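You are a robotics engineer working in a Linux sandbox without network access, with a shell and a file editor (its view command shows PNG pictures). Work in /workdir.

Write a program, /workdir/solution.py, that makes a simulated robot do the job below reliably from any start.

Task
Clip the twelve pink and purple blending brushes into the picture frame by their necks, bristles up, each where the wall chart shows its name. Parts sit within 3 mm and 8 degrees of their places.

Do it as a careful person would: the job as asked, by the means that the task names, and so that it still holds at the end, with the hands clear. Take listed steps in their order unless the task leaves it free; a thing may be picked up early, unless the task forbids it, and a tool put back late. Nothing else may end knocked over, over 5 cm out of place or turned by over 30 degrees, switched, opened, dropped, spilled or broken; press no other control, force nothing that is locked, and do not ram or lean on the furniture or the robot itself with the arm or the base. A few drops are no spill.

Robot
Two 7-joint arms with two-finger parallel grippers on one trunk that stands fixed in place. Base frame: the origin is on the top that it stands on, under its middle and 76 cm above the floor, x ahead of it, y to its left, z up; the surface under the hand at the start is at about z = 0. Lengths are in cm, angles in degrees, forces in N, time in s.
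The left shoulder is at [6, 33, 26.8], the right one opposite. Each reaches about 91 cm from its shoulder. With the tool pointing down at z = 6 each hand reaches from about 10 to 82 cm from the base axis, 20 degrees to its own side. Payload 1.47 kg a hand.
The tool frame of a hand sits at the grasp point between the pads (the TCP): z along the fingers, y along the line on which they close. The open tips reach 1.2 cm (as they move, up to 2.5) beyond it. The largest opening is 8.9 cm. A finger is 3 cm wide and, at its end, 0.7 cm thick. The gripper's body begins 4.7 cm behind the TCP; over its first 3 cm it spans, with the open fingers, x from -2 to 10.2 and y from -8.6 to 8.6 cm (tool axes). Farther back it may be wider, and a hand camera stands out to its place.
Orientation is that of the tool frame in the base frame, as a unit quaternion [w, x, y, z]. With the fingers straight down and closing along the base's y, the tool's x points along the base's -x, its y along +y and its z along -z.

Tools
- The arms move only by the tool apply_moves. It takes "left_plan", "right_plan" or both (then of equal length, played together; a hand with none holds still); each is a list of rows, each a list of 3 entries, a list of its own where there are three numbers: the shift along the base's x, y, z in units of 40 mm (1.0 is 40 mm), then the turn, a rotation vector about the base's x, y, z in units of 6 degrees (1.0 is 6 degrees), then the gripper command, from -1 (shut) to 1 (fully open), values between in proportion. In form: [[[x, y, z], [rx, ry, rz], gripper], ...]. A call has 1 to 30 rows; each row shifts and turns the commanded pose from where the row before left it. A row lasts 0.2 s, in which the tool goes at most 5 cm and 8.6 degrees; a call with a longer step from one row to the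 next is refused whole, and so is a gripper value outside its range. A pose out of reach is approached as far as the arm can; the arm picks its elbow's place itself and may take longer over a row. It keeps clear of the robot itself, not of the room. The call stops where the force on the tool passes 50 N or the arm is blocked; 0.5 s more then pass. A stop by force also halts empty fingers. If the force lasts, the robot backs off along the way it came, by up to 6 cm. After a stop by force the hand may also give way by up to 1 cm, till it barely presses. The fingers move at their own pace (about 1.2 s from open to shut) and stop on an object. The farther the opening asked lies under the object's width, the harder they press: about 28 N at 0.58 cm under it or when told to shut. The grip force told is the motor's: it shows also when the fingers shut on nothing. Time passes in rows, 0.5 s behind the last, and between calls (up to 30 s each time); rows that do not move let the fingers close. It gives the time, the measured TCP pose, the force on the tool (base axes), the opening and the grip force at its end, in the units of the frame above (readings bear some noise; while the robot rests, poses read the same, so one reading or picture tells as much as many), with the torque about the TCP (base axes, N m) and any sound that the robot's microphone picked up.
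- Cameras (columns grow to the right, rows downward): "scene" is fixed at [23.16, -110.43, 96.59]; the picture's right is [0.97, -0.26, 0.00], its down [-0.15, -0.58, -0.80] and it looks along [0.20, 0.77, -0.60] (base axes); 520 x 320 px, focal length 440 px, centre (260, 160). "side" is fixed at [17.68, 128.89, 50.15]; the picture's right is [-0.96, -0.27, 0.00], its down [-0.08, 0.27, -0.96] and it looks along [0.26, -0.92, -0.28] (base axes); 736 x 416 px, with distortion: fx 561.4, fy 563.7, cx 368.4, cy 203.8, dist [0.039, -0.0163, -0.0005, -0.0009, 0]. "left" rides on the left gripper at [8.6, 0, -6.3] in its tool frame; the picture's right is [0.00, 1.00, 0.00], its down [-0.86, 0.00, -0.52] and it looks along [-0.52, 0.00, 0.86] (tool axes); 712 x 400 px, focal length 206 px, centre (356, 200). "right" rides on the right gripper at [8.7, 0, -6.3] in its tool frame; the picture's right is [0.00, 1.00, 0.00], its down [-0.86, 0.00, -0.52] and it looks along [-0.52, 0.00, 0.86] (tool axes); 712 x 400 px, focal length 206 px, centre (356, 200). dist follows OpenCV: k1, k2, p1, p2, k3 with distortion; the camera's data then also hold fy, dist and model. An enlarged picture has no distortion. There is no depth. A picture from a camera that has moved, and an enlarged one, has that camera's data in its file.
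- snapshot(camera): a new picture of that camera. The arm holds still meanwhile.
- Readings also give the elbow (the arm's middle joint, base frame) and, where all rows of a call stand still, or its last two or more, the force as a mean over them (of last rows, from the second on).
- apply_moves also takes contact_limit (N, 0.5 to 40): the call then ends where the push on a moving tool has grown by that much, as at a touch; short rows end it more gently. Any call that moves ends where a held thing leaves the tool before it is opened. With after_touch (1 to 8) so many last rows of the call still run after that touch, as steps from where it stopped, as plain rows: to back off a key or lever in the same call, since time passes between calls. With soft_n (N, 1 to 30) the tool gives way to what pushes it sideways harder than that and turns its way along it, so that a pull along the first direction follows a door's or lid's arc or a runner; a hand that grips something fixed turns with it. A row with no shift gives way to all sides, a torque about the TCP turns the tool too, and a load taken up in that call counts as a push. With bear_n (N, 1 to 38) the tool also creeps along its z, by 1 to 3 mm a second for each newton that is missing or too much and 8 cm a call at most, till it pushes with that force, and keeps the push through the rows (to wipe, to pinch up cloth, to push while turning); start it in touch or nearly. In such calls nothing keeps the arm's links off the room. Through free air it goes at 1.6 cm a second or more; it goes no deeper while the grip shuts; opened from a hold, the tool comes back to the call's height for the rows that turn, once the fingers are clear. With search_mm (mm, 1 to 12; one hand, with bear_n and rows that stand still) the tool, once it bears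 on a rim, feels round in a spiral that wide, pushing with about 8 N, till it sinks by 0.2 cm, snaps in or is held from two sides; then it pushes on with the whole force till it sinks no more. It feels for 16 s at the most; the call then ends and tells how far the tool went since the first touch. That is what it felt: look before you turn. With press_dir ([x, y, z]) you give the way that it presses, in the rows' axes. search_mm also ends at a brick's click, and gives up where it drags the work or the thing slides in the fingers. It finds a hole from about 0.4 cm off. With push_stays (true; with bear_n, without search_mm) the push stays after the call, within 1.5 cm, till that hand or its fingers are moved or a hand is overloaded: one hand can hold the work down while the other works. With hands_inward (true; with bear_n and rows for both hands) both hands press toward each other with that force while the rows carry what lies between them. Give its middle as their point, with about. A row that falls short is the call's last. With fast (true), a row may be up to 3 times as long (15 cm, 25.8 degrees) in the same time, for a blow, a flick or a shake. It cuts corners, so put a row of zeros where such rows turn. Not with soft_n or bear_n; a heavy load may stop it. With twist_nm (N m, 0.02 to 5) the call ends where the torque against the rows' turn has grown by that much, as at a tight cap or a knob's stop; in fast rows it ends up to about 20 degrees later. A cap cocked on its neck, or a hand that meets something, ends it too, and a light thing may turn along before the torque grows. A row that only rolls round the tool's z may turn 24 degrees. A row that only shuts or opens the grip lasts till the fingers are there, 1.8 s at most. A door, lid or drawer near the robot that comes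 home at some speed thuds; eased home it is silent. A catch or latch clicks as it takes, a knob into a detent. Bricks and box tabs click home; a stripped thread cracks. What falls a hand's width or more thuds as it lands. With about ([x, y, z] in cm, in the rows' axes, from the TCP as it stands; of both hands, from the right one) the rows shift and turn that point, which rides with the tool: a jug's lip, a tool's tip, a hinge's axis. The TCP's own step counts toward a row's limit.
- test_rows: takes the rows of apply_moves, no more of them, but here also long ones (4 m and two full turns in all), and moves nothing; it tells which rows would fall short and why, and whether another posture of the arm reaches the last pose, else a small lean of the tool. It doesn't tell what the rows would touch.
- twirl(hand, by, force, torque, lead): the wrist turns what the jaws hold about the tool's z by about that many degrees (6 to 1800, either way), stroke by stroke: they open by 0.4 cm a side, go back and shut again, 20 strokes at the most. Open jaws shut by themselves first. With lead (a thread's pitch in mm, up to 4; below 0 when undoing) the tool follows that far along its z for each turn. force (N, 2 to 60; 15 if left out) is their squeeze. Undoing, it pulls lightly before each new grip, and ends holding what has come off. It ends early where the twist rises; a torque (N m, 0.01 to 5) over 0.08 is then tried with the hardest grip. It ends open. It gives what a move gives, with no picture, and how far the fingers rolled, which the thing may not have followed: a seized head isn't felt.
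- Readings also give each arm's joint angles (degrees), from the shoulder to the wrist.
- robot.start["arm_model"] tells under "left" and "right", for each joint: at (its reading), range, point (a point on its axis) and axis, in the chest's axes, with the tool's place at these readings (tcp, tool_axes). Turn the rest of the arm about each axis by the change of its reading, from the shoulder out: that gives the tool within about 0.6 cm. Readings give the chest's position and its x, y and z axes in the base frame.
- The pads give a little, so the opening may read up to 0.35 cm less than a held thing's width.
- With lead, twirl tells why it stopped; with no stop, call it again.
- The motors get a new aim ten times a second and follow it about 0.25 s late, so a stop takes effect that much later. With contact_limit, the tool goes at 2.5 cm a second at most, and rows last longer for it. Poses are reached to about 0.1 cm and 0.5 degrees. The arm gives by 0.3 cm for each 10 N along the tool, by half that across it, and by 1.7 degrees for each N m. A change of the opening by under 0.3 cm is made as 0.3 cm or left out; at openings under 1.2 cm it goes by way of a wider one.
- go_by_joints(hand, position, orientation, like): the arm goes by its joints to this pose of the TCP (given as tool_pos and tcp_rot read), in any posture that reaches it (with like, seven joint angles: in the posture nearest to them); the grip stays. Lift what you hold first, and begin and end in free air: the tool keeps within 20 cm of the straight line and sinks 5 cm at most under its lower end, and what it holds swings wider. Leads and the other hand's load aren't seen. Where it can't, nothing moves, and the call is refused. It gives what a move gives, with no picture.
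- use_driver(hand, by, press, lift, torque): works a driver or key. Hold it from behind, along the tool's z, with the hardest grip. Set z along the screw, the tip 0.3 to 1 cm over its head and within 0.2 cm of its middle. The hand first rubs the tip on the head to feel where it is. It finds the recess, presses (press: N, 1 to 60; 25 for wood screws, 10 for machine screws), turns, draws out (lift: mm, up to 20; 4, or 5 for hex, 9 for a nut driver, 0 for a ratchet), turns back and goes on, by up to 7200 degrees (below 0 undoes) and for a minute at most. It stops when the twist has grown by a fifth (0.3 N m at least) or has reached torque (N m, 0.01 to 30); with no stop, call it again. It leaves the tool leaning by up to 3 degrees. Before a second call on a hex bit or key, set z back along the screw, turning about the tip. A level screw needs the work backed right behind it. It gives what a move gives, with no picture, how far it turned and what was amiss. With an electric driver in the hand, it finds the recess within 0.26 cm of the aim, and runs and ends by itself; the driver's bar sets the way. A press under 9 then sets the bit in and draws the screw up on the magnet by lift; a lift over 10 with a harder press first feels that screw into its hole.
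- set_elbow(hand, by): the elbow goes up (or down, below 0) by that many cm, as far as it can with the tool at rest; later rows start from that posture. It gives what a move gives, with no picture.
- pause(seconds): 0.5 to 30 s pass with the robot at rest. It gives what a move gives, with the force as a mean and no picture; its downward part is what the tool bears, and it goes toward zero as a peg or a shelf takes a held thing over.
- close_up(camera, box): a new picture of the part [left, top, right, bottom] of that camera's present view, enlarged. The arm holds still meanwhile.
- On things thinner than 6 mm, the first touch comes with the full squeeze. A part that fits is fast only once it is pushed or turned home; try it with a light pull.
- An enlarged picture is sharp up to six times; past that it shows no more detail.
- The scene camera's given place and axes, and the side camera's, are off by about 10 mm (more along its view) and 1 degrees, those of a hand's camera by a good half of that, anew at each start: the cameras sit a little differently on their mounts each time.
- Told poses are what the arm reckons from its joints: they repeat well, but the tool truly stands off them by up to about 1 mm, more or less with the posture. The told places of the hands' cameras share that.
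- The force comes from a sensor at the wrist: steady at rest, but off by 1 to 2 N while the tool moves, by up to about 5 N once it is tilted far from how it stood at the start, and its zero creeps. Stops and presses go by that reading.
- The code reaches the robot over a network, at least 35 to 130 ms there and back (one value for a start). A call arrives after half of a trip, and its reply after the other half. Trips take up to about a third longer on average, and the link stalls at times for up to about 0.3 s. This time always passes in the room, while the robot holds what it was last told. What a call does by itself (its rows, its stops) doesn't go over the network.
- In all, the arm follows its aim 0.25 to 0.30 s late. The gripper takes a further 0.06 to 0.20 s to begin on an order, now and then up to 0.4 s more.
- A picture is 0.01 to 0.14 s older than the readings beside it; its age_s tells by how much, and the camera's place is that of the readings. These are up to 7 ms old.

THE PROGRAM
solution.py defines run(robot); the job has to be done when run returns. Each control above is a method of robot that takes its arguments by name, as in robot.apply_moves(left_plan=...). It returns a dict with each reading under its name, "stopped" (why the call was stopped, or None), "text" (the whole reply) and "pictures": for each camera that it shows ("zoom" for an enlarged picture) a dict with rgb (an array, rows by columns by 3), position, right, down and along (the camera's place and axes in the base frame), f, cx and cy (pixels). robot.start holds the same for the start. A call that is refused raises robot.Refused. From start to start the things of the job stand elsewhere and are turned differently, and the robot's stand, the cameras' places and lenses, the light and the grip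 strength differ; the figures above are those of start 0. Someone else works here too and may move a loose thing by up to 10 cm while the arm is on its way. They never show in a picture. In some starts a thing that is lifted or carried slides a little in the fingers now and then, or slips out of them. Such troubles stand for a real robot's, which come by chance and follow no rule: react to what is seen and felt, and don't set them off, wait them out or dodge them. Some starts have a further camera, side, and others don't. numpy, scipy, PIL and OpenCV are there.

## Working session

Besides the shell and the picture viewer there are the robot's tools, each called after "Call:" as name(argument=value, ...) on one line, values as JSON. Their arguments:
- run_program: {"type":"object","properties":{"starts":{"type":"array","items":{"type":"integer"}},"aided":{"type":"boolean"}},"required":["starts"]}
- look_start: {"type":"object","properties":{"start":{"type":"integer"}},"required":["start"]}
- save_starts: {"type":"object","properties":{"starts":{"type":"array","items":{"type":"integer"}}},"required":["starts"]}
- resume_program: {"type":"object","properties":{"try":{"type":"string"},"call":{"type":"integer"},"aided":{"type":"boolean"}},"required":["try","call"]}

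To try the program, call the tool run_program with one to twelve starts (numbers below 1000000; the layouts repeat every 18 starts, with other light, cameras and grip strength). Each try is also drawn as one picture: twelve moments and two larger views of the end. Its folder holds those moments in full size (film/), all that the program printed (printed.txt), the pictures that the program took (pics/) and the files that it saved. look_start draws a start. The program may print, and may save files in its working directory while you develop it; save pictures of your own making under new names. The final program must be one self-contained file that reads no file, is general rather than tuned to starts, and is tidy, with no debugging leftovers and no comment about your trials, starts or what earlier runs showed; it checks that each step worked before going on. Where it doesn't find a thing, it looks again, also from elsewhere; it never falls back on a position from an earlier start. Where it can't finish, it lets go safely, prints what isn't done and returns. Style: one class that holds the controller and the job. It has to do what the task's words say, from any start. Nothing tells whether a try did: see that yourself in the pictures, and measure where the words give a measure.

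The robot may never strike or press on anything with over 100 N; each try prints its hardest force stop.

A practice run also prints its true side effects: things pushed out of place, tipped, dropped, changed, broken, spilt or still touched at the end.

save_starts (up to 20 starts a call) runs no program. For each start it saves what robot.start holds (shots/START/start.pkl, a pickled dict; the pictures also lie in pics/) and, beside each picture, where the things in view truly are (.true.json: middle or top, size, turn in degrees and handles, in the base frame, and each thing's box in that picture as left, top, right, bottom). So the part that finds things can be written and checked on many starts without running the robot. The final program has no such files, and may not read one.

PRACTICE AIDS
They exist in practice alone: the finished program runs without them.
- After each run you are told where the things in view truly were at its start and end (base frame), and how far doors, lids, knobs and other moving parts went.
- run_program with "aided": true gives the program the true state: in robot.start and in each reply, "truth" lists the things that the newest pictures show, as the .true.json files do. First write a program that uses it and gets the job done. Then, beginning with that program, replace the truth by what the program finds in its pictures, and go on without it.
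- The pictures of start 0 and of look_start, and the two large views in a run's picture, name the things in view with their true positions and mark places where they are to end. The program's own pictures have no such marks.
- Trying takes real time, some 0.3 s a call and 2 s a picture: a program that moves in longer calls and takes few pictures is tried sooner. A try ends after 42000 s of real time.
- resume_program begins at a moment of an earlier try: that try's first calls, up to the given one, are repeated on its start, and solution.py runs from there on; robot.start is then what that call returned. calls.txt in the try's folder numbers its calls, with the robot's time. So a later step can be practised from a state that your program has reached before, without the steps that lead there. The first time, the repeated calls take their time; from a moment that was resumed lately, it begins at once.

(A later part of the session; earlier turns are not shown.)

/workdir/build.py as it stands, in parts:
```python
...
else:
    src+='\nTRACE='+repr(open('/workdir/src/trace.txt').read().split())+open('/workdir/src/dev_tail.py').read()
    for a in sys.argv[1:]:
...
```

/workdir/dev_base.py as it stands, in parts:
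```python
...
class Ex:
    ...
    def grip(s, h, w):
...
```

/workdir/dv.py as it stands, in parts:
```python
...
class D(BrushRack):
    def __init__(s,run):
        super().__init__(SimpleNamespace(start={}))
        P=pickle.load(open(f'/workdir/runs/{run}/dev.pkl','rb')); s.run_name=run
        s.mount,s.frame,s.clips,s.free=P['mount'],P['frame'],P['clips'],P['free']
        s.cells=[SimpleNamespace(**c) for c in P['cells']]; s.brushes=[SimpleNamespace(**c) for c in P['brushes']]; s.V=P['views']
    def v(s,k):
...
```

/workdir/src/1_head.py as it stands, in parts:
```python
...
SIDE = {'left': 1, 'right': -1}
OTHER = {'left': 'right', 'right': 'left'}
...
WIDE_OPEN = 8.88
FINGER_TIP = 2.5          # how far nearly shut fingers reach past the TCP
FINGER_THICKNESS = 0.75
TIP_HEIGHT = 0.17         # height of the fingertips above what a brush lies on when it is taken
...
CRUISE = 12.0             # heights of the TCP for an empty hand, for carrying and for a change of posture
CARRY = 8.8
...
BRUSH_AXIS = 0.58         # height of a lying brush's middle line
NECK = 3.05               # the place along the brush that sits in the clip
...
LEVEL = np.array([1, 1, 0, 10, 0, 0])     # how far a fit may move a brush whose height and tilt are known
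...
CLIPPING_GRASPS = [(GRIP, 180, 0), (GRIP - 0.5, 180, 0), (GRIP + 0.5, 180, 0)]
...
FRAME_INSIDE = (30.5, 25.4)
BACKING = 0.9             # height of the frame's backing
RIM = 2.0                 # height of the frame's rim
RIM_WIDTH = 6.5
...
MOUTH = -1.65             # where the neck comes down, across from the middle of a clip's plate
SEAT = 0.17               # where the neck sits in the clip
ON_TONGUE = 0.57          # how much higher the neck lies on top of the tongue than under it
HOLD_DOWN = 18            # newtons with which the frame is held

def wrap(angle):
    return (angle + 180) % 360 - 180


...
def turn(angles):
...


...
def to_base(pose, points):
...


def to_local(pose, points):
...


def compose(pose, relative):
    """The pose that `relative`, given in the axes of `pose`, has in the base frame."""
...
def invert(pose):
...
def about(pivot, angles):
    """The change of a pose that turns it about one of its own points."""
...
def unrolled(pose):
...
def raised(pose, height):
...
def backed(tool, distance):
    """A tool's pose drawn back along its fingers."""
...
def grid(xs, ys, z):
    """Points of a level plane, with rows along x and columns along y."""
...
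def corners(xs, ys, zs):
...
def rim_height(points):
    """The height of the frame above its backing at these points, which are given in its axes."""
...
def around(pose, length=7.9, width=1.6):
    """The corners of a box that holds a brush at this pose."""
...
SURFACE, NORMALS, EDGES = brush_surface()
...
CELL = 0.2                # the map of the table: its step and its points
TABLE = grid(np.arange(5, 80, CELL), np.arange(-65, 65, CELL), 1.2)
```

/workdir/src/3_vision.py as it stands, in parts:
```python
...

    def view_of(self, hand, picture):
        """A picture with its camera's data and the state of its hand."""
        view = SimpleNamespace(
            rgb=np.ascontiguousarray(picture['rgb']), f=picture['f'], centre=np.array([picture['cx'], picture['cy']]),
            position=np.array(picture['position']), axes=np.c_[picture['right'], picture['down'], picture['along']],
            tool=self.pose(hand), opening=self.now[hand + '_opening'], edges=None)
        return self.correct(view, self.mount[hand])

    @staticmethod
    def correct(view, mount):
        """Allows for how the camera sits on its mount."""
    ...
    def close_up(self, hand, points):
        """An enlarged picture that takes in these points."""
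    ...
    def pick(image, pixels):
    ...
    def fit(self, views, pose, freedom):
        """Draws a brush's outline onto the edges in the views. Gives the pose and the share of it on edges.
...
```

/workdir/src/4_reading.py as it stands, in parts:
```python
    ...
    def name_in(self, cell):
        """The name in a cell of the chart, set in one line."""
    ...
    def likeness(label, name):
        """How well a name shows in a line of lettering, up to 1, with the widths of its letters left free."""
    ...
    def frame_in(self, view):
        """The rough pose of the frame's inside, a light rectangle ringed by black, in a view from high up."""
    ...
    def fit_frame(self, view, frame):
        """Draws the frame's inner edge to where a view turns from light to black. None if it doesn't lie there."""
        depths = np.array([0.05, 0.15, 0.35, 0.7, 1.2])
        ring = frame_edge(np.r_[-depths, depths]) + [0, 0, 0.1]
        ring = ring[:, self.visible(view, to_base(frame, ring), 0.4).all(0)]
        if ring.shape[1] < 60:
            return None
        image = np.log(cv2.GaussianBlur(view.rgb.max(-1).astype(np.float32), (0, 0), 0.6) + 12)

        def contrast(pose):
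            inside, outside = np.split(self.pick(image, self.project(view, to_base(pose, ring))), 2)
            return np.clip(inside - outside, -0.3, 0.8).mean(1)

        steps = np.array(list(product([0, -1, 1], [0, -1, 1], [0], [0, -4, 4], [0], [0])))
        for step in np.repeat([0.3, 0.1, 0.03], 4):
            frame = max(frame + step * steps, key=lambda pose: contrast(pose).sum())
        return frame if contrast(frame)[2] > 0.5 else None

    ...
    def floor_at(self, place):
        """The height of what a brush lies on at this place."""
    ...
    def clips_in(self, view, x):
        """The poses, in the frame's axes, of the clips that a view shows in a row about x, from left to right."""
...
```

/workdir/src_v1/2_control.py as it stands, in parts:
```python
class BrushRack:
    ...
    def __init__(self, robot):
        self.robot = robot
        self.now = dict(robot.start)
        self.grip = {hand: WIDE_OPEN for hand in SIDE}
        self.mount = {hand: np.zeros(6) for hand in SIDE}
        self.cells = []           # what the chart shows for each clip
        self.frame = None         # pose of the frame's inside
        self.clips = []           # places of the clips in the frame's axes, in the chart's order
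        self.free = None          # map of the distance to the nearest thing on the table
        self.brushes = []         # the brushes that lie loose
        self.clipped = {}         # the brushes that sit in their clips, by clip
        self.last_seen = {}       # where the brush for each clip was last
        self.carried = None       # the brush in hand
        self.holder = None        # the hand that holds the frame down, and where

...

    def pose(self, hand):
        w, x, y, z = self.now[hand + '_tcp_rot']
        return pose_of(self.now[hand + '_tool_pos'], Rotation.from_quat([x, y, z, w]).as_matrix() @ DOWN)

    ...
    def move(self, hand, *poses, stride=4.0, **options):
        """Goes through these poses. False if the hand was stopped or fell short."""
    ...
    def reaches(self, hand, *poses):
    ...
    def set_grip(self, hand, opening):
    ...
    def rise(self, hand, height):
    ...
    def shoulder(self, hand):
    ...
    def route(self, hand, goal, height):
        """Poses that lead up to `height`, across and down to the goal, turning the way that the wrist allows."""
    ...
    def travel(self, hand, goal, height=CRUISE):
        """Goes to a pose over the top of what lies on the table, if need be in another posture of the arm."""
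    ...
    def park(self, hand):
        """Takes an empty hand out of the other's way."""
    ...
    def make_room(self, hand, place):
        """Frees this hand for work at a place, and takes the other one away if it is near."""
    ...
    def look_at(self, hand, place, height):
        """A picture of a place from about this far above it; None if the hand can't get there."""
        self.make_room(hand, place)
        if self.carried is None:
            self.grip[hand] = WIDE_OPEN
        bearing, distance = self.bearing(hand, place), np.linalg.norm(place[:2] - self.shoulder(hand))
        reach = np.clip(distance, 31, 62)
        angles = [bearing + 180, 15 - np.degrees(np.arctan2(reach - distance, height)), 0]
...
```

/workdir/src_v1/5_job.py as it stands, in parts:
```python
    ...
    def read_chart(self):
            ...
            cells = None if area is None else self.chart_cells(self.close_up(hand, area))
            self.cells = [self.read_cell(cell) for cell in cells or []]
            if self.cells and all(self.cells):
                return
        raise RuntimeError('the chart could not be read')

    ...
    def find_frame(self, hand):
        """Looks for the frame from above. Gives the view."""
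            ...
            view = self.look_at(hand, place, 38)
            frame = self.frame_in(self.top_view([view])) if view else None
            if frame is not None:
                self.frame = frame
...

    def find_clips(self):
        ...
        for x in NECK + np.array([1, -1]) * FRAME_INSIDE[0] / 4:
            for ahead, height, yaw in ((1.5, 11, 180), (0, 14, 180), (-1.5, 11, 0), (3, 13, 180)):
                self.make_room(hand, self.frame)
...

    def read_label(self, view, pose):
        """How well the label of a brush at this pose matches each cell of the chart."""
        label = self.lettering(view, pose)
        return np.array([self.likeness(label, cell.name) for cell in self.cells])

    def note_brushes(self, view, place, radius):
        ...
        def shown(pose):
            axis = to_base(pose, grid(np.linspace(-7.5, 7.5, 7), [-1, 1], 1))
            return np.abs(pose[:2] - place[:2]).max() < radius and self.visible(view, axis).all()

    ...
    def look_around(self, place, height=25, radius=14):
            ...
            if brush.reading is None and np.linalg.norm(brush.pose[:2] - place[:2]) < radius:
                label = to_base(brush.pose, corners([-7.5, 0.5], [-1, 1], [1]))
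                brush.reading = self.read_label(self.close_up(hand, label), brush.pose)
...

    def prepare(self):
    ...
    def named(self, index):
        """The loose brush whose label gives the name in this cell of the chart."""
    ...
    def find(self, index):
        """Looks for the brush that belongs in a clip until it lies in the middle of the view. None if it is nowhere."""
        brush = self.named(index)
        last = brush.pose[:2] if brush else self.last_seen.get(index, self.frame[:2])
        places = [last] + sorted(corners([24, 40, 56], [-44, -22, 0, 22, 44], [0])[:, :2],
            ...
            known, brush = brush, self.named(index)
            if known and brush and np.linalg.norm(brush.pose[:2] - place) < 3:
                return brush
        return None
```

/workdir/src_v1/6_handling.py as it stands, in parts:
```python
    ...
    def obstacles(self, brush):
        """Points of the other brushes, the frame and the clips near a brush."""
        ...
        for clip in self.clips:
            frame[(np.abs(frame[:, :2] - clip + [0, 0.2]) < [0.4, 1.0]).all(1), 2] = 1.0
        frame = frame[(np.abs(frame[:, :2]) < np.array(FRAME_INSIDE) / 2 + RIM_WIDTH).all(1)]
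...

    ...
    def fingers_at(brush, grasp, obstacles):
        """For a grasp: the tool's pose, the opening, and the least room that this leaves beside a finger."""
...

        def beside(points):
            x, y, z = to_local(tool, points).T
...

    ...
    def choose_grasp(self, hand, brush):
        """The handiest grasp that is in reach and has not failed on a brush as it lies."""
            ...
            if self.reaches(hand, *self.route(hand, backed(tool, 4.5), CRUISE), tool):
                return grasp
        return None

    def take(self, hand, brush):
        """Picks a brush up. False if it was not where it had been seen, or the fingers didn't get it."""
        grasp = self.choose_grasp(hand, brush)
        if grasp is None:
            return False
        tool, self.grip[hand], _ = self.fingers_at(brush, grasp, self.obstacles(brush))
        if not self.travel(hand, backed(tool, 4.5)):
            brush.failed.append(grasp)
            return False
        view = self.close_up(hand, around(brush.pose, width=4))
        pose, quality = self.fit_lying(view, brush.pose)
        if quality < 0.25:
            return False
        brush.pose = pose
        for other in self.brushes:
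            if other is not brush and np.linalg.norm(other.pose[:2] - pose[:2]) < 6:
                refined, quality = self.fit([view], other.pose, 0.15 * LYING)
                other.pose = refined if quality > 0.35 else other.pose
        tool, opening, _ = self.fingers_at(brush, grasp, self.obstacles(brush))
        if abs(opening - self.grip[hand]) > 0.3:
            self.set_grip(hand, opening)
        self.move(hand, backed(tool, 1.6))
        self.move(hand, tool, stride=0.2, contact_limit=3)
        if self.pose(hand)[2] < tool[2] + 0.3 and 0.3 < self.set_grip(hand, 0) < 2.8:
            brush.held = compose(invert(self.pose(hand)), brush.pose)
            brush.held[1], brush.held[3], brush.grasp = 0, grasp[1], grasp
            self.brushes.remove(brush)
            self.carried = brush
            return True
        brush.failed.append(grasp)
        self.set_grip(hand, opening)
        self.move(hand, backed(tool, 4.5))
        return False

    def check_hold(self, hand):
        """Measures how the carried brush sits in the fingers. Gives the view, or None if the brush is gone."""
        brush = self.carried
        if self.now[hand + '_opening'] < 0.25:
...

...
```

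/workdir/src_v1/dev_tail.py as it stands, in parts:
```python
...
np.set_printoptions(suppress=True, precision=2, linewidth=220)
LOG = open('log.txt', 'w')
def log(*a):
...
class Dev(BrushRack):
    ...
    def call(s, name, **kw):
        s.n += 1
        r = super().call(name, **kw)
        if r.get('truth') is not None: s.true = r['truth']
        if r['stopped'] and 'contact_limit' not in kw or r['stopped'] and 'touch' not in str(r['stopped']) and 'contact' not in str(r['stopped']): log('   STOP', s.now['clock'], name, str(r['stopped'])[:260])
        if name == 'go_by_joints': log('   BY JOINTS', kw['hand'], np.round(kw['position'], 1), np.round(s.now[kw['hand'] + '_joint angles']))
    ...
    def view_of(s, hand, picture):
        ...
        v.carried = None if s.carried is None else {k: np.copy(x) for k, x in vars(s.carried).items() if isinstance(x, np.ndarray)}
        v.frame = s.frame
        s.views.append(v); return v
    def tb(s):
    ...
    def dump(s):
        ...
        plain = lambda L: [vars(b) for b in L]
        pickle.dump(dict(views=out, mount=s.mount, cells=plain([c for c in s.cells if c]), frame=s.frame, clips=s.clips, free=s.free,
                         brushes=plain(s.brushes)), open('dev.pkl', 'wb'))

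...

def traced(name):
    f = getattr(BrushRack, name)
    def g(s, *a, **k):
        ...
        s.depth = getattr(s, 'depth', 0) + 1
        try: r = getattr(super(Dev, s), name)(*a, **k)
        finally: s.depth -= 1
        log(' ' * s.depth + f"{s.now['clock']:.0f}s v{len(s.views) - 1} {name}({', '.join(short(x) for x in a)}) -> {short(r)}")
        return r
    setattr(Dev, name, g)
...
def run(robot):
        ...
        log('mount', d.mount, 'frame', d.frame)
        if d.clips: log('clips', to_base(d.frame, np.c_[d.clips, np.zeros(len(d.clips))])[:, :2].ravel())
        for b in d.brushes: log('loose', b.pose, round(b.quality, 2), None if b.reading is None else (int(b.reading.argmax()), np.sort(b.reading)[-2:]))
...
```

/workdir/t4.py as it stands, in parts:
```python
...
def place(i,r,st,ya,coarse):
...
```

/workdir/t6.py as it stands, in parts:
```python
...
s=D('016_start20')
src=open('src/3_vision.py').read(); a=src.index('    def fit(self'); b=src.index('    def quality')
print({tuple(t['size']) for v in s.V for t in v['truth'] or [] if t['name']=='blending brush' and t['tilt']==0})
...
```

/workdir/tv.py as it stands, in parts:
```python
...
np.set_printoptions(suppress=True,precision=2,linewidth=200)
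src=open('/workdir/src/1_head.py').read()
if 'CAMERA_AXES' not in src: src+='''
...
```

View /workdir/tmp/m.png

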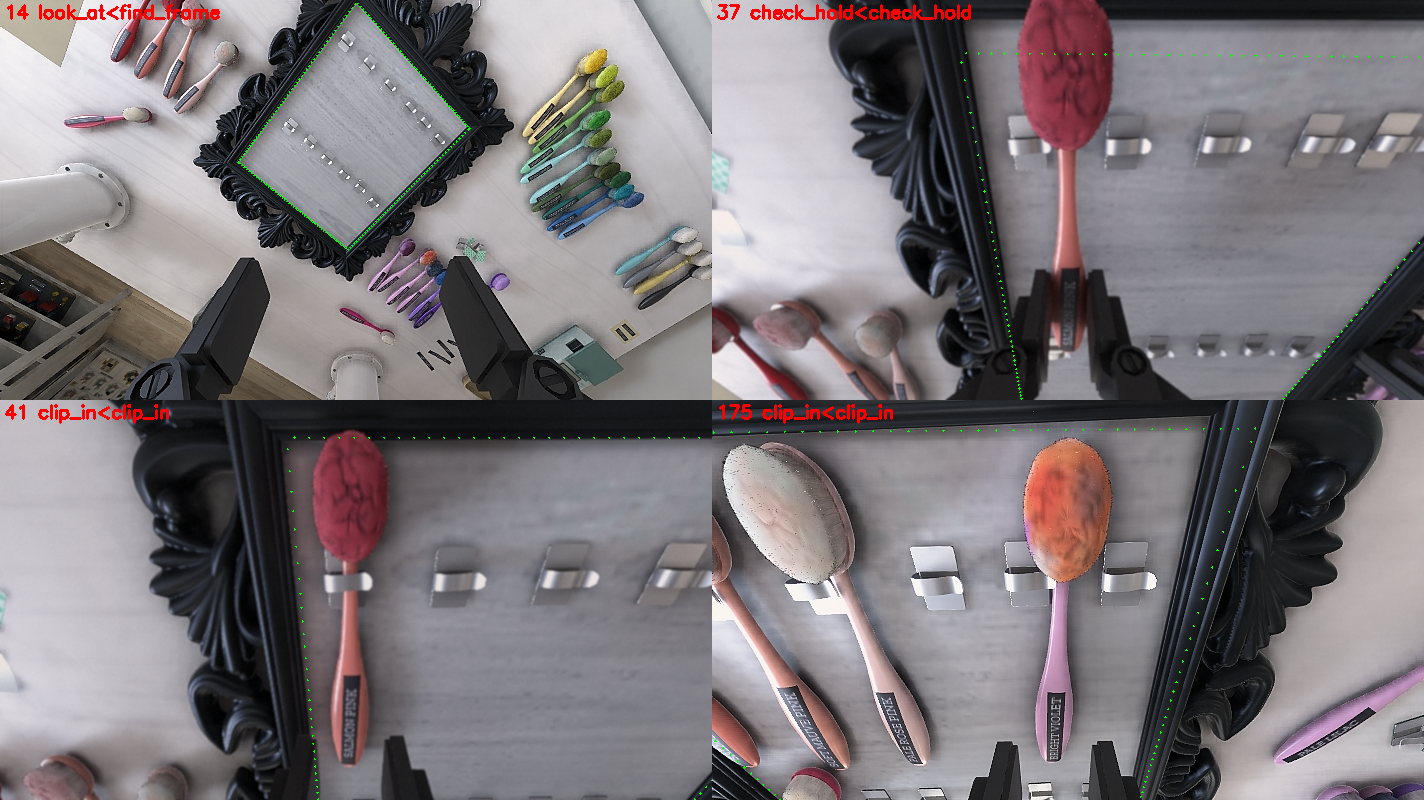

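```bash
cd /workdir; cat > ed.py <<'E'
def sub(f,a,b,n=1):
    t=open(f).read(); assert t.count(a)>=1,(f,a)
    if n==1: assert t.count(a)==1,(f,a,t.count(a))
    open(f,'w').write(t.replace(a,b))
def between(f,a,b,new):
    t=open(f).read(); i=t.index(a); j=t.index(b,i) if b else len(t); open(f,'w').write(t[:i]+new+t[j:])
H,C,V,R,J,K='src/1_head.py','src/2_control.py','src/3_vision.py','src/4_reading.py','src/5_job.py','src/6_handling.py'
E
python - <<'E'
from ed import *
sub(H,'''def wrap(angle):''','''def require(condition, trouble):
    if not condition:
        raise RuntimeError(trouble)


def wrap(angle):''')
between(C,'        self.cells = []','    def pose(','''        self.names = []           # the name that the chart shows for each clip
        self.frame = None         # pose of the frame's inside
        self.clips = []           # poses of the clips in the frame's axes, in the chart's order
        self.free = None          # map of the distance to the nearest thing on the table
        self.brushes = []         # the brushes that lie loose
        self.clipped = {}         # the brushes that sit in their clips, by clip
        self.last_seen = {}       # the brush for each clip as it was last seen or held
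        self.carried = None       # the brush in hand
        self.holder = None        # the hand that holds the frame down, and the row that it holds it for

    # ---------------------------------------------------------------- moving

    def call(self, name, **arguments):
        """Calls one of the robot's tools, keeps the readings, and makes sure that a carried brush is still there."""
        reply = getattr(self.robot, name)(**arguments)
        self.now.update(reply)
        brush = self.carried
        if brush:
            brush.pose = compose(self.pose(brush.hand), brush.held)
            if 'left the tool' in str(reply['stopped']) or self.now[brush.hand + '_opening'] < 0.25:
                self.carried = None
                raise RuntimeError('the brush slipped out of the fingers')
        return reply

''')
sub(C,'''        if self.carried is None:
            self.grip[hand] = WIDE_OPEN''','''        if not (self.carried and self.carried.hand == hand):
            self.grip[hand] = WIDE_OPEN''')
sub(R,'''        if ring.shape[1] < 60:''','''        if ring.shape[1] < 200:''')
between(J,'            self.cells = [self.read_cell','        raise RuntimeError(\'the chart','''            self.names = [self.name_in(cell) for cell in cells or []]
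            if self.names and all(name is not None for name in self.names):
                return
''')
between(J,'            frame = self.frame_in(','            if frame is not','''            frame = self.fit_frame(view, self.frame_in(view)) if view else None
''')
between(J,'            for ahead, height, yaw','    def read_label','''            for ahead, height in ((4, 18), (8, 20), (-3, 17), (2, 23)):
                if self.look_at(hand, to_base(self.frame, [x + ahead, 0, 0]), height) is None:
                    continue
                view = self.close_up(hand, to_base(self.frame, corners([x - 3, x + 3], [-width, width], [0])))
                row = self.clips_in(view, x)
                if len(row) == 6:
                    self.clips += row
                    break
            else:
                raise RuntimeError('the clips were not found')

''')
sub(J,'''np.array([self.likeness(label, cell.name) for cell in self.cells])''','''np.array([self.likeness(label, name) for name in self.names])''')
sub(J,'''axis = to_base(pose, grid(np.linspace(-7.5, 7.5, 7), [-1, 1], 1))''','''axis = to_base(pose, grid(np.linspace(-7.5, 7.5, 7), [-1, 1], 0))''')
sub(J,'''corners([-7.5, 0.5], [-1, 1], [1]))''','''corners([-7.5, 0.5], [-1, 1], [0.4]))''')
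sub(J,'''last = brush.pose[:2] if brush else self.last_seen.get(index, self.frame[:2])''','''last = brush or self.last_seen.get(index)
        last = last.pose[:2] if last else self.frame[:2]''')
sub(J,'''            if known and brush and np.linalg.norm(brush.pose[:2] - place) < 3:
                return brush
        return None''','''            if known and brush and np.linalg.norm(brush.pose[:2] - place) < 3:
                self.last_seen[index] = brush
                return brush
        raise RuntimeError('the brush was not found')''')
sub(J,'''until it lies in the middle of the view. None if it is nowhere."""''','''until it lies in the middle of the view."""''')
sub(K,"frame[(np.abs(frame[:, :2] - clip + [0, 0.2]) < [0.4, 1.0]).all(1), 2] = 1.0","frame[(np.abs(frame[:, :2] - clip[:2] + [0, 0.1]) < [0.4, 1.0]).all(1), 2] = 1.0")
between(K,'    @staticmethod\n    def fingers_at','        def beside','''    def fingers_at(self, brush, grasp, obstacles):
        """For a grasp: the tool's pose, the opening, and the least room that this leaves beside a finger."""
        along, yaw, pitch = grasp
        middle = np.r_[to_base(brush.pose, [along, 0, 0]), brush.pose[3:5], 0]
        depth = np.clip(middle[2] - self.floor_at(middle[:3]), BRUSH_AXIS, 1.0) - TIP_HEIGHT
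        corner = turn([yaw, pitch, 0]) @ [1.5 * np.sign(pitch), 0, -FINGER_TIP]
        tool = compose(middle, np.r_[[0, 0, -depth] - corner, yaw, pitch, 0])

''')
between(K,'''                return grasp
        return None''',None,'''                return grasp
        raise RuntimeError('the brush is out of reach')

    def take(self, hand, brush):
        """Takes hold of a brush as it lies, after a close look at it."""
        grasp = self.choose_grasp(hand, brush)
        brush.failed.append(grasp)
        tool, self.grip[hand], _ = self.fingers_at(brush, grasp, self.obstacles(brush))
        require(self.travel(hand, backed(tool, 4.5)), 'the hand did not get above the brush')
        view = self.close_up(hand, around(brush.pose, width=4))
        pose, quality = self.fit_level(view, brush.pose)
        require(quality > 0.25, 'the brush is no longer where it was')
        brush.pose = pose
        for other in self.brushes:
            if other is not brush and np.linalg.norm(other.pose[:2] - pose[:2]) < 6:
                refined, quality = self.fit([view], other.pose, 0.15 * LEVEL)
                other.pose = refined if quality > 0.35 else other.pose
        tool, opening, _ = self.fingers_at(brush, grasp, self.obstacles(brush))
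        if abs(opening - self.grip[hand]) > 0.3:
            self.set_grip(hand, opening)
        self.move(hand, backed(tool, 1.6))
        self.move(hand, tool, stride=0.2, contact_limit=3)
        if self.pose(hand)[2] > tool[2] + 0.3 or not 0.3 < self.set_grip(hand, 0) < 2.8:
            self.set_grip(hand, opening)
            self.move(hand, backed(tool, 4.5))
            raise RuntimeError('the fingers did not get the brush')
        self.brushes.remove(brush)
        self.note_hold(hand, brush, grasp)

    def note_hold(self, hand, brush, grasp):
        """Notes how a brush sits in the fingers, which have drawn it into line with them."""
        brush.hand, brush.grasp, brush.held = hand, grasp, compose(invert(self.pose(hand)), brush.pose)
        brush.held[[1, 3]] = 0, grasp[1]
        self.carried = brush

    def let_go(self, hand):
        """Opens just wide enough to free the carried brush, and backs off."""
        brush, self.carried = self.carried, None
        brush.failed = []
        self.brushes.append(brush)
        self.set_grip(hand, max(self.now[hand + '_opening'] + 0.7, 1.8))
        self.move(hand, backed(self.pose(hand), 4.5), stride=1.5)

    def free_spots(self, hand, side):
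        """Poses for a brush on the bare table within this hand's easy reach, the nearest first.

        With a side other than 0, only those on that side of the frame's middle.
        """
        spots = corners(np.arange(12, 66, 2), np.arange(-56, 57, 2), np.arange(-90, 91, 30))
        along = np.linspace(-6.5, 6.5, 7) * np.exp(1j * np.radians(spots[:, 2:]))
        axes = np.stack([spots[:, :1] + along.real, spots[:, 1:2] + along.imag, 0 * along.real], -1)
        in_frame = to_local(self.frame, axes)[..., :2]
        room = np.minimum(self.pick(self.free, (axes - TABLE[0, 0])[..., 1::-1] / CELL),
                          (np.abs(in_frame) - np.array(FRAME_INSIDE) / 2).max(-1) - RIM_WIDTH)
        for other in self.brushes:
            x, y, _ = np.moveaxis(to_local(unrolled(other.pose), axes), -1, 0)
            room = np.minimum(room, np.hypot(np.maximum(np.abs(x) - 6.5, 0), y) - 1.2)
        distance = np.linalg.norm(axes[:, 1, :2] - self.shoulder(hand), axis=1)
        cost = (np.linalg.norm(spots[:, :2] - self.carried.pose[:2], axis=1) + 0.05 * np.abs(spots[:, 2])
                + 15 * np.maximum(3.2 - room.min(1), 0))
        good = np.flatnonzero((room.min(1) > 2.2) & (distance > 20) & (distance < 58) & (side * (in_frame[:, 3, 1] - 3 * side) >= 0))
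        return [np.array([x, y, 0, yaw, 0, 0]) for x, y, yaw in spots[good[cost[good].argsort()]]]

    def tool_over(self, spot):
        """The tool's pose that sets the carried brush down on a spot, as flat and upright as the hand can lean."""
        held = self.carried.held
        tool = compose(spot + [0, 0, 0, 0, 0, held[5] * (abs(held[5]) > 60)], invert(held))
        tool[4:] = np.clip(tool[4:], [-25, -20], [55, 20])
        tips = corners([-1.5, 1.5], [-1.7, 1.7], [-FINGER_TIP])
        return raised(tool, tool[2] - to_base(tool, np.r_[to_base(held, SURFACE), tips])[:, 2].min())

    def lay_down(self, hand, side=0):
        """Lays the carried brush on a free spot of the table."""
        require(self.rise(hand, CARRY + self.carried.pose[2] % 1 * 0), 'the brush could not be lifted')
        tried = []
        for spot in self.free_spots(hand, side):
            if len(tried) == 8 or any(np.linalg.norm(spot[:2] - other[:2]) < 4 for other in tried):
                continue
            tried.append(spot)
            tool = self.tool_over(spot)
            above = raised(tool, tool[2] + 3)
            if not self.reaches(hand, *self.route(hand, above, CARRY), tool):
                continue
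            self.make_room(hand, spot)
            if self.travel(hand, above, CARRY):
                self.move(hand, raised(tool, tool[2] - 0.3), stride=0.3, contact_limit=2.5)
                if self.pose(hand)[2] < tool[2] + 1.2:
                    return self.let_go(hand)
        raise RuntimeError('there is no room to lay the brush down')

    # ---------------------------------------------------------------- holding the frame

    def hold_frame(self, hand, index):
        """Presses the rim down on this hand's side, in line with a clip, so that clipping won't shove the frame."""
        if self.holder == (hand, index // 6) and self.now[hand + '_force'][2] > 0.6 * HOLD_DOWN:
            return
        self.find_frame(hand)
        side = SIDE[hand]
        spot = compose(self.frame, np.array([self.clips[index][0], side * (FRAME_INSIDE[1] / 2 + 2.2),
                                             RIM - BACKING + FINGER_TIP, -90 * side, min(-12 * side, 0), 0]))
        self.grip[hand] = 0.0
        require(self.travel(hand, raised(spot, spot[2] + 1.5)), 'the hand did not get above the rim')
        self.holder = (hand, index // 6)
        self.move(hand, raised(spot, spot[2] - 1.2), stride=0.2, contact_limit=3)
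        require(abs(self.pose(hand)[2] - spot[2]) < 0.9, 'the rim was not felt')
        self.call('apply_moves', **{hand + '_plan': [self.row(hand)] * 4}, bear_n=HOLD_DOWN, push_stays=True,
                  press_dir=[0, 0, -1])
        require(self.now[hand + '_force'][2] > 0.6 * HOLD_DOWN, 'the frame is not held')

    def release_frame(self, hand):
        if self.holder and self.holder[0] == hand:
            self.holder = None
            self.rise(hand, CRUISE)

    # ---------------------------------------------------------------- clipping

    def neck_error(self, index, pose):
        """How far a brush at this pose is from sitting in a clip: along, across, in height and in yaw."""
        clip = compose(self.frame, self.clips[index])
        neck = to_local(clip, to_base(pose, [NECK, 0, 0])) - [0, SEAT, BRUSH_AXIS]
        return np.r_[neck, wrap(pose[3] - clip[3])]

    def is_seated(self, index, pose, slack):
        along, across, _, yaw = self.neck_error(index, pose)
        return np.hypot(along, across) < slack and abs(yaw) < 15 * slack

    def at_clip(self, index, pose):
        """Whether a brush at this pose lies with its neck under a clip's tongue or right before it."""
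        along, across, height, yaw = self.neck_error(index, pose)
        return abs(along) < 1.2 and -1.7 < across < 0.6 and height < 0.35 and abs(yaw) < 15 and abs(pose[5]) < 30

    def tool_for_neck(self, index, across):
        """The tool's pose that has the carried brush's neck lowest at this place across a clip.

        Near the rim the brush is tilted, so that it and the fingertips just clear the slope.
        """
        brush, clip = self.carried, self.clips[index]
        outside = self.now[brush.hand + '_opening'] / 2 + FINGER_THICKNESS + 0.05
        tips = to_local(brush.held, corners([-1.5, 1.5], [-outside, -1, 1, outside], [-FINGER_TIP - 0.05]))
        points = np.r_[SURFACE[SURFACE[:, 2] < 0.3][::3], tips] - [NECK, 0, 0]
        neck, tilts = to_base(clip, [0, across, 0]), corners([0, -2, -4], np.arange(0, 5), np.arange(0, -21, -2))
        angles = tilts + [0.7 * clip[3], 0, 0]
        placed = points @ turn(angles).transpose(0, 2, 1) + neck
        heights = (rim_height(placed) - placed[..., 2]).max(1)
        best = (heights + np.abs(tilts) @ [0.02, 0.02, 0.004]).argmin()
        pose = compose(np.r_[neck[:2], heights[best], angles[best]], np.array([-NECK, 0, 0, 0, 0, 0]))
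        return compose(compose(self.frame, pose), invert(brush.held))

    def sight(self, hand, index, brush):
        """Measures a brush and its clip in one picture, and takes the frame to have shifted with the clip."""
        view = self.close_up(hand, around(brush.pose, width=4))
        expected = compose(self.frame, self.clips[index])
        clip, share = self.clip_near(view, expected, 1.2)
        require(share > 0.24, 'the clip is not where it was')
        self.frame[:2] += clip[:2] - expected[:2]
        pose, quality = self.fit_level(view, brush.pose)
        require(quality > 0.2, 'the brush does not sit as it should')
        brush.pose, brush.held = pose, compose(invert(self.pose(hand)), pose)

    def feel_neck(self, hand, index):
        """Touches the top of the tongue with the neck, which tells how far the brush has tipped in the fingers."""
        brush, tool = self.carried, self.tool_for_neck(index, 0.25)
        height = tool[2] + ON_TONGUE
        self.move(hand, raised(tool, height + 1.8))
        self.move(hand, raised(tool, height - 0.5), stride=0.15, contact_limit=2.5)
        tip = np.degrees((self.pose(hand)[2] - height) / (NECK - brush.grasp[0]))
        require(-4 < tip < 11, 'the brush has tipped too far in the fingers')
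        brush.held = compose(brush.held, about(np.array([brush.grasp[0], 0, 0]), [0, tip, 0]))

    def bring_to_clip(self, hand, index):
        """Carries the brush to its clip and sets it down before the mouth."""
        require(self.rise(hand, CARRY), 'the brush could not be lifted')
        hover = self.tool_for_neck(index, MOUTH) + [0, -0.7, 3, 0, 0, 0]
        require(self.travel(hand, hover, CARRY), 'the hand did not get above the clip')
        self.sight(hand, index, self.carried)
        self.feel_neck(hand, index)
        here, mouth = self.pose(hand), self.tool_for_neck(index, MOUTH)
        clear = max(here[2], mouth[2]) + 0.8
        self.move(hand, raised(here, clear), raised(mouth, clear), stride=1.0)
        self.move(hand, mouth, stride=0.2, contact_limit=2.5)
        require(self.pose(hand)[2] < mouth[2] + 0.25, 'something is in the way before the clip')

    def seat(self, hand, index):
        """Slides the neck of the carried brush under the tongue until it is seen to sit in its place."""
        brush = self.carried
        self.sight(hand, index, brush)
        for _ in range(4):
            across = SEAT + self.neck_error(index, brush.pose)[1]
            stops = [stop for stop in (MOUTH, -1.2, -0.8, -0.4) if stop > across - 0.2] + [SEAT]
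            moved = self.move(hand, *[self.tool_for_neck(index, stop) for stop in stops], stride=0.15, contact_limit=12)
            self.sight(hand, index, brush)
            if self.is_seated(index, brush.pose, 0.11):
                return
            if not moved:
                break
        if not self.is_seated(index, brush.pose, 0.2):
            self.move(hand, *[self.tool_for_neck(index, stop) for stop in (-0.8, MOUTH)], stride=0.3, contact_limit=12)
            raise RuntimeError('the neck did not go into the clip')

    def inspect(self, hand, index, brush):
        """Looks at a brush that has been let go. It counts as clipped only if it sits in its place."""
        self.clipped.pop(index, None)
        if not any(brush is other for other in self.brushes):
            self.brushes.append(brush)
        brush.pose = np.r_[brush.pose[:2], BACKING + BRUSH_AXIS, brush.pose[3], 0, 0]
        self.sight(hand, index, brush)
        require(self.is_seated(index, brush.pose, 0.26), 'the brush does not sit in its place')
        self.brushes = [other for other in self.brushes if other is not brush]
        self.clipped[index] = brush

    # ---------------------------------------------------------------- the job

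    def hand_at(self, place):
        """The hand on whose side of the frame's middle a place is."""
        return 'left' if to_local(self.frame, place[:3])[1] > 0 else 'right'

    def advance(self, index):
        """Clips a brush in if it lies handy for that, or else lays it so that it does."""
        brush = self.find(index)
        y = self.clips[index][1]
        side = np.sign(y) * (abs(y) > 6.5)       # an outer clip leaves only one hand room to hold the frame
        hand, at_clip = self.hand_at(brush.pose), self.at_clip(index, brush.pose)
        direct = SIDE[hand] != -side
        if direct:
            self.hold_frame(OTHER[hand], index)
        self.take(hand, brush)
        if not (direct and brush.grasp in CLIPPING_GRASPS):
            return self.lay_down(hand, side)
        if not at_clip:
            self.bring_to_clip(hand, index)
        self.seat(hand, index)
        self.let_go(hand)
        self.inspect(hand, index, brush)

    def fill(self, index):
        """Works at one clip until its brush sits in it, or too many attempts have gone by."""
        for _ in range(10):
            try:
                if self.carried:
                    self.lay_down(self.carried.hand)
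                self.advance(index)
            except (RuntimeError, self.robot.Refused) as trouble:
                print(f'Clip {index + 1}: {trouble}.')
            if index in self.clipped:
                return

    def run(self):
        self.prepare()
        rows, hand = [list(range(6)), list(range(6, 12))], 'left'
        while any(rows):
            def hand_for(row):
                brush = self.named(row[0])
                return self.hand_at(brush.pose) if brush else None
            row = max((row for row in rows if row), key=lambda row: hand_for(row) == hand)
            hand, index = hand_for(row), row.pop(0)
            self.fill(index)
        for hand in SIDE:
            self.park(hand)
''')
sub(K," + self.carried.pose[2] % 1 * 0","")
sub(K,"        self.brushes.remove(brush)\n","        self.brushes = [other for other in self.brushes if other is not brush]\n")
T='src/dev_tail.py'
between(T,'    def check_hold','def traced','''    def sight(s, hand, index, brush):
        f0 = s.frame.copy()
        super().sight(hand, index, brush)
        log('      sight', s.neck_error(index, brush.pose), 'frame+', (s.frame - f0)[:2], 'held', brush.held, 'op', s.now[hand + '_opening'], 'F', s.now[hand + '_force'], 'Fh', s.now[OTHER[hand] + '_force'], 'q', np.round(s.q, 2))
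        s.err(brush.pose)
    def clip_near(s, *a):
        r = super().clip_near(*a); s.q = [r[1], 0]; return r
    def fit_level(s, *a):
        r = super().fit_level(*a); s.q = [getattr(s, 'q', [0])[0], r[1]]; return r
    def feel_neck(s, hand, index):
        h = s.carried.held.copy()
        try: super().feel_neck(hand, index)
        finally:
            if s.carried: log('      tip', (s.carried.held - h)[4].round(2), 'F', s.now[hand + '_force'], 'tool', s.pose(hand), 'q', np.round(s.now[hand + '_joint angles']))
    def err(s, pose, tag=''):
        t = s.tb()
        if len(t):
            c = to_base(pose, [0, 0, 0.62]); k = np.linalg.norm(t[:, :3] - c, axis=1).argmin()
            log('         true', tag, t[k], 'seen-true', np.r_[c - t[k, :3], wrap(pose[3] - t[k, 3])])
    def take(s, hand, brush):
        super().take(hand, brush); log(f"   {s.now['clock']:.0f}s v{len(s.views)-1} take", hand, brush.pose, brush.grasp, 'op', s.now[hand + '_opening'], 'q', np.round(s.q[1], 2)); s.err(brush.pose, 'take')

''')
sub(T,"cells=plain([c for c in s.cells if c])","names=s.names")
sub(T,"        v.frame = s.frame\n","        v.frame = np.copy(s.frame)\n")
sub(T,"if r['stopped'] and 'contact_limit' not in kw or r['stopped'] and 'touch' not in str(r['stopped']) and 'contact' not in str(r['stopped']): log(","if r['stopped'] and ('as much as was asked' not in str(r['stopped']) or kw.get('contact_limit', 0) > 5): log(")
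sub(T,"        r = super().call(name, **kw)\n","        r = super().call(name, **kw) if not s.carried else s.call2(name, kw)\n")
sub(T,"    def view_of(s","""    def call2(s, name, kw):
        try: return super().call(name, **kw)
        except RuntimeError:
            log('   SLIP', s.now['clock'], s.now['stopped'], s.pose('left'), s.pose('right')); raise
    def view_of(s""")
sub(T,"""        try: r = getattr(super(Dev, s), name)(*a, **k)
""","""        try: r = getattr(super(Dev, s), name)(*a, **k)
        except Exception as e:
            log(' ' * s.depth + f"{s.now['clock']:.0f}s v{len(s.views) - 1} {name} FAILED {e}"); raise
""")
sub(T,"""f"{s.now['clock']:.0f}s v{len(s.views) - 1} {name}({""","""f"{s.now['clock']:.0f}s [{time.time() - T0:.0f}] v{len(s.views) - 1} {name}({""")
sub(T,"LOG = open","T0 = time.time()\nLOG = open")
sub(T,"to_base(d.frame, np.c_[d.clips, np.zeros(len(d.clips))])[:, :2].ravel()","np.array([compose(d.frame, c) for c in d.clips])[:, [0, 1, 3]].ravel()")
sub('dv.py',"s.cells=[SimpleNamespace(**c) for c in P['cells']];","s.names=P.get('names') or [c['name'] for c in P['cells']];")
open('src/trace.txt','w').write('read_chart solve_mount fit_frame look_around lay_down advance fill hold_frame')
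E
cat > tmp/smoke.py <<'E'
def _run(s):
    s.prepare()
    for i in (0, 3): s.fill(i)
Dev.run = _run
E
python build.py tmp/smoke.py
```

```text
1320 lines
missing: set()
undefined __class__ g
```

```bash
cd /workdir; python - <<'E'
from ed import *
sub(K,'''        require(share > 0.24, 'the clip is not where it was')
''','''        if share < 0.24:
            self.release_frame(OTHER[hand])
            raise RuntimeError('the clip is not where it was')
''')
E
python build.py tmp/smoke.py
```

```text
1322 lines
missing: set()
undefined __class__ g
```

Call:
run_program(starts=[38], aided=true)

```text
start 38: the program ran to its end; ended at 525 s after 416 calls; force stops 2, the hardest at 61 N; side effects: sponge was pushed out of place; frame is still touched; picture: runs/017_start38/film.png
truly, at the start (base frame, cm): blending brush middle [37.4, 35.5, 1.2], turned -1.0 degrees; blending brush middle [37.8, 31.9, 1.2], turned 8.0 degrees; blending brush middle [36.8, 27.4, 1.2], turned -9.0 degrees; blending brush middle [32.5, -17.9, 1.2], turned 9.0 degrees; blending brush middle [33.7, -21.0, 1.2], turned -5.0 degrees; blending brush middle [32.8, -24.4, 1.2], turned -1.0 degrees; blending brush middle [21.1, 36.4, 1.2], turned -42.0 degrees; blending brush middle [18.5, -24.8, 1.2], turned -82.0 degrees; blending brush middle [32.6, -27.3, 1.2], turned 1.0 degrees; blending brush middle [32.9, -30.3, 1.2], turned 5.0 degrees; blending brush middle [39.8, -38.0, 1.2], turned 7.0 degrees; blending brush middle [32.2, -32.9, 1.2], turned 4.0 degrees; sixth lower clip tongue middle [40.4, -5.7, 1.6], turned to -0.0 degrees (shut 0.0, open 28.0); fifth lower clip tongue middle [40.7, -2.1, 1.6], turned to -0.0 degrees (shut 0.0, open 28.0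); fourth lower clip tongue middle [40.6, 1.6, 1.6], turned to -0.0 degrees (shut 0.0, open 28.0); third lower clip tongue middle [40.5, 5.5, 1.6], turned to -0.0 degrees (shut 0.0, open 28.0)
truly, at the end (base frame, cm): blending brush middle [45.8, 46.1, 4.5], turned 89.0 degrees; blending brush middle [55.1, 35.0, 1.2], turned 57.0 degrees; blending brush middle [60.7, 35.0, 1.2], turned 57.0 degrees; blending brush middle [32.5, -17.9, 1.2], turned 9.0 degrees; blending brush middle [33.7, -21.0, 1.2], turned -5.0 degrees; blending brush middle [32.8, -24.4, 1.2], turned -1.0 degrees; blending brush middle [32.7, 59.8, 1.2], turned -35.0 degrees; blending brush middle [18.5, -24.8, 1.2], turned -82.0 degrees; blending brush middle [32.6, -27.3, 1.2], turned 1.0 degrees; blending brush middle [32.9, -30.3, 1.2], turned 5.0 degrees; blending brush middle [39.8, -38.0, 1.2], turned 7.0 degrees; blending brush middle [32.2, -32.9, 1.2], turned 4.0 degrees; sponge middle [65.9, 56.2, 1.5]; rinsing jar middle [75.4, 56.4, 4.8], turned -90.0 degrees; fifth upper clip tongue middle [62.0, 44.3, 3.9], turned to -0.0 degrees (shut 0.0, open 28.0); sixth upper clip tongue middle [65.4, 43.0, 3.9], turned to -0.0 degrees (shut 0.0, open 28.0)
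truly, parts that move: sixth lower clip tongue turns from 0 (shut) to 28 (open) degrees: -0 at the start, -0 to -0 on the way, -0 at the end; fifth lower clip tongue turns from 0 (shut) to 28 (open) degrees: -0 at the start, -0 to -0 on the way, -0 at the end; fourth lower clip tongue turns from 0 (shut) to 28 (open) degrees: -0 at the start, -0 to -0 on the way, -0 at the end; third lower clip tongue turns from 0 (shut) to 28 (open) degrees: -0 at the start, -0 to -0 on the way, -0 at the end; loose clip tongue turns from 0 (shut) to 28 (open) degrees: -0 at the start, -0 to -0 on the way, -0 at the end; loose clip tongue turns from 0 (shut) to 28 (open) degrees: -0 at the start, -0 to -0 on the way, -0 at the end; loose clip tongue turns from 0 (shut) to 28 (open) degrees: -0 at the start, -0 to -0 on the way, -0 at the end; third upper clip tongue turns from 0 (shut) to 28 (open) degrees: -0 at the start, -0 to -0 on the way, -0 at the end
Clip 1: the neck did not go into the clip.
Clip 1: the brush slipped out of the fingers.
Clip 1: the brush is no longer where it was.
Clip 1: the brush is no longer where it was.
Clip 1: the brush is no longer where it was.
Clip 1: the brush is no longer where it was.
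Clip 1: the fingers did not get the brush.
Clip 1: the brush is no longer where it was.
Clip 1: the brush is no longer where it was.
Clip 1: the brush is no longer where it was.
Clip 4: the frame was not found.
Clip 4: the frame was not found.
Clip 4: the frame was not found.
Clip 4: the hand did not get above the rim.
Clip 4: the hand did not get above the rim.
Clip 4: the frame was not found.
Clip 4: the frame was not found.
Clip 4: the hand did not get above the rim.
Clip 4: the frame was not found.
Clip 4: the hand did not get above the rim.
real 1648 clock 525.1 views 118 calls 274
```

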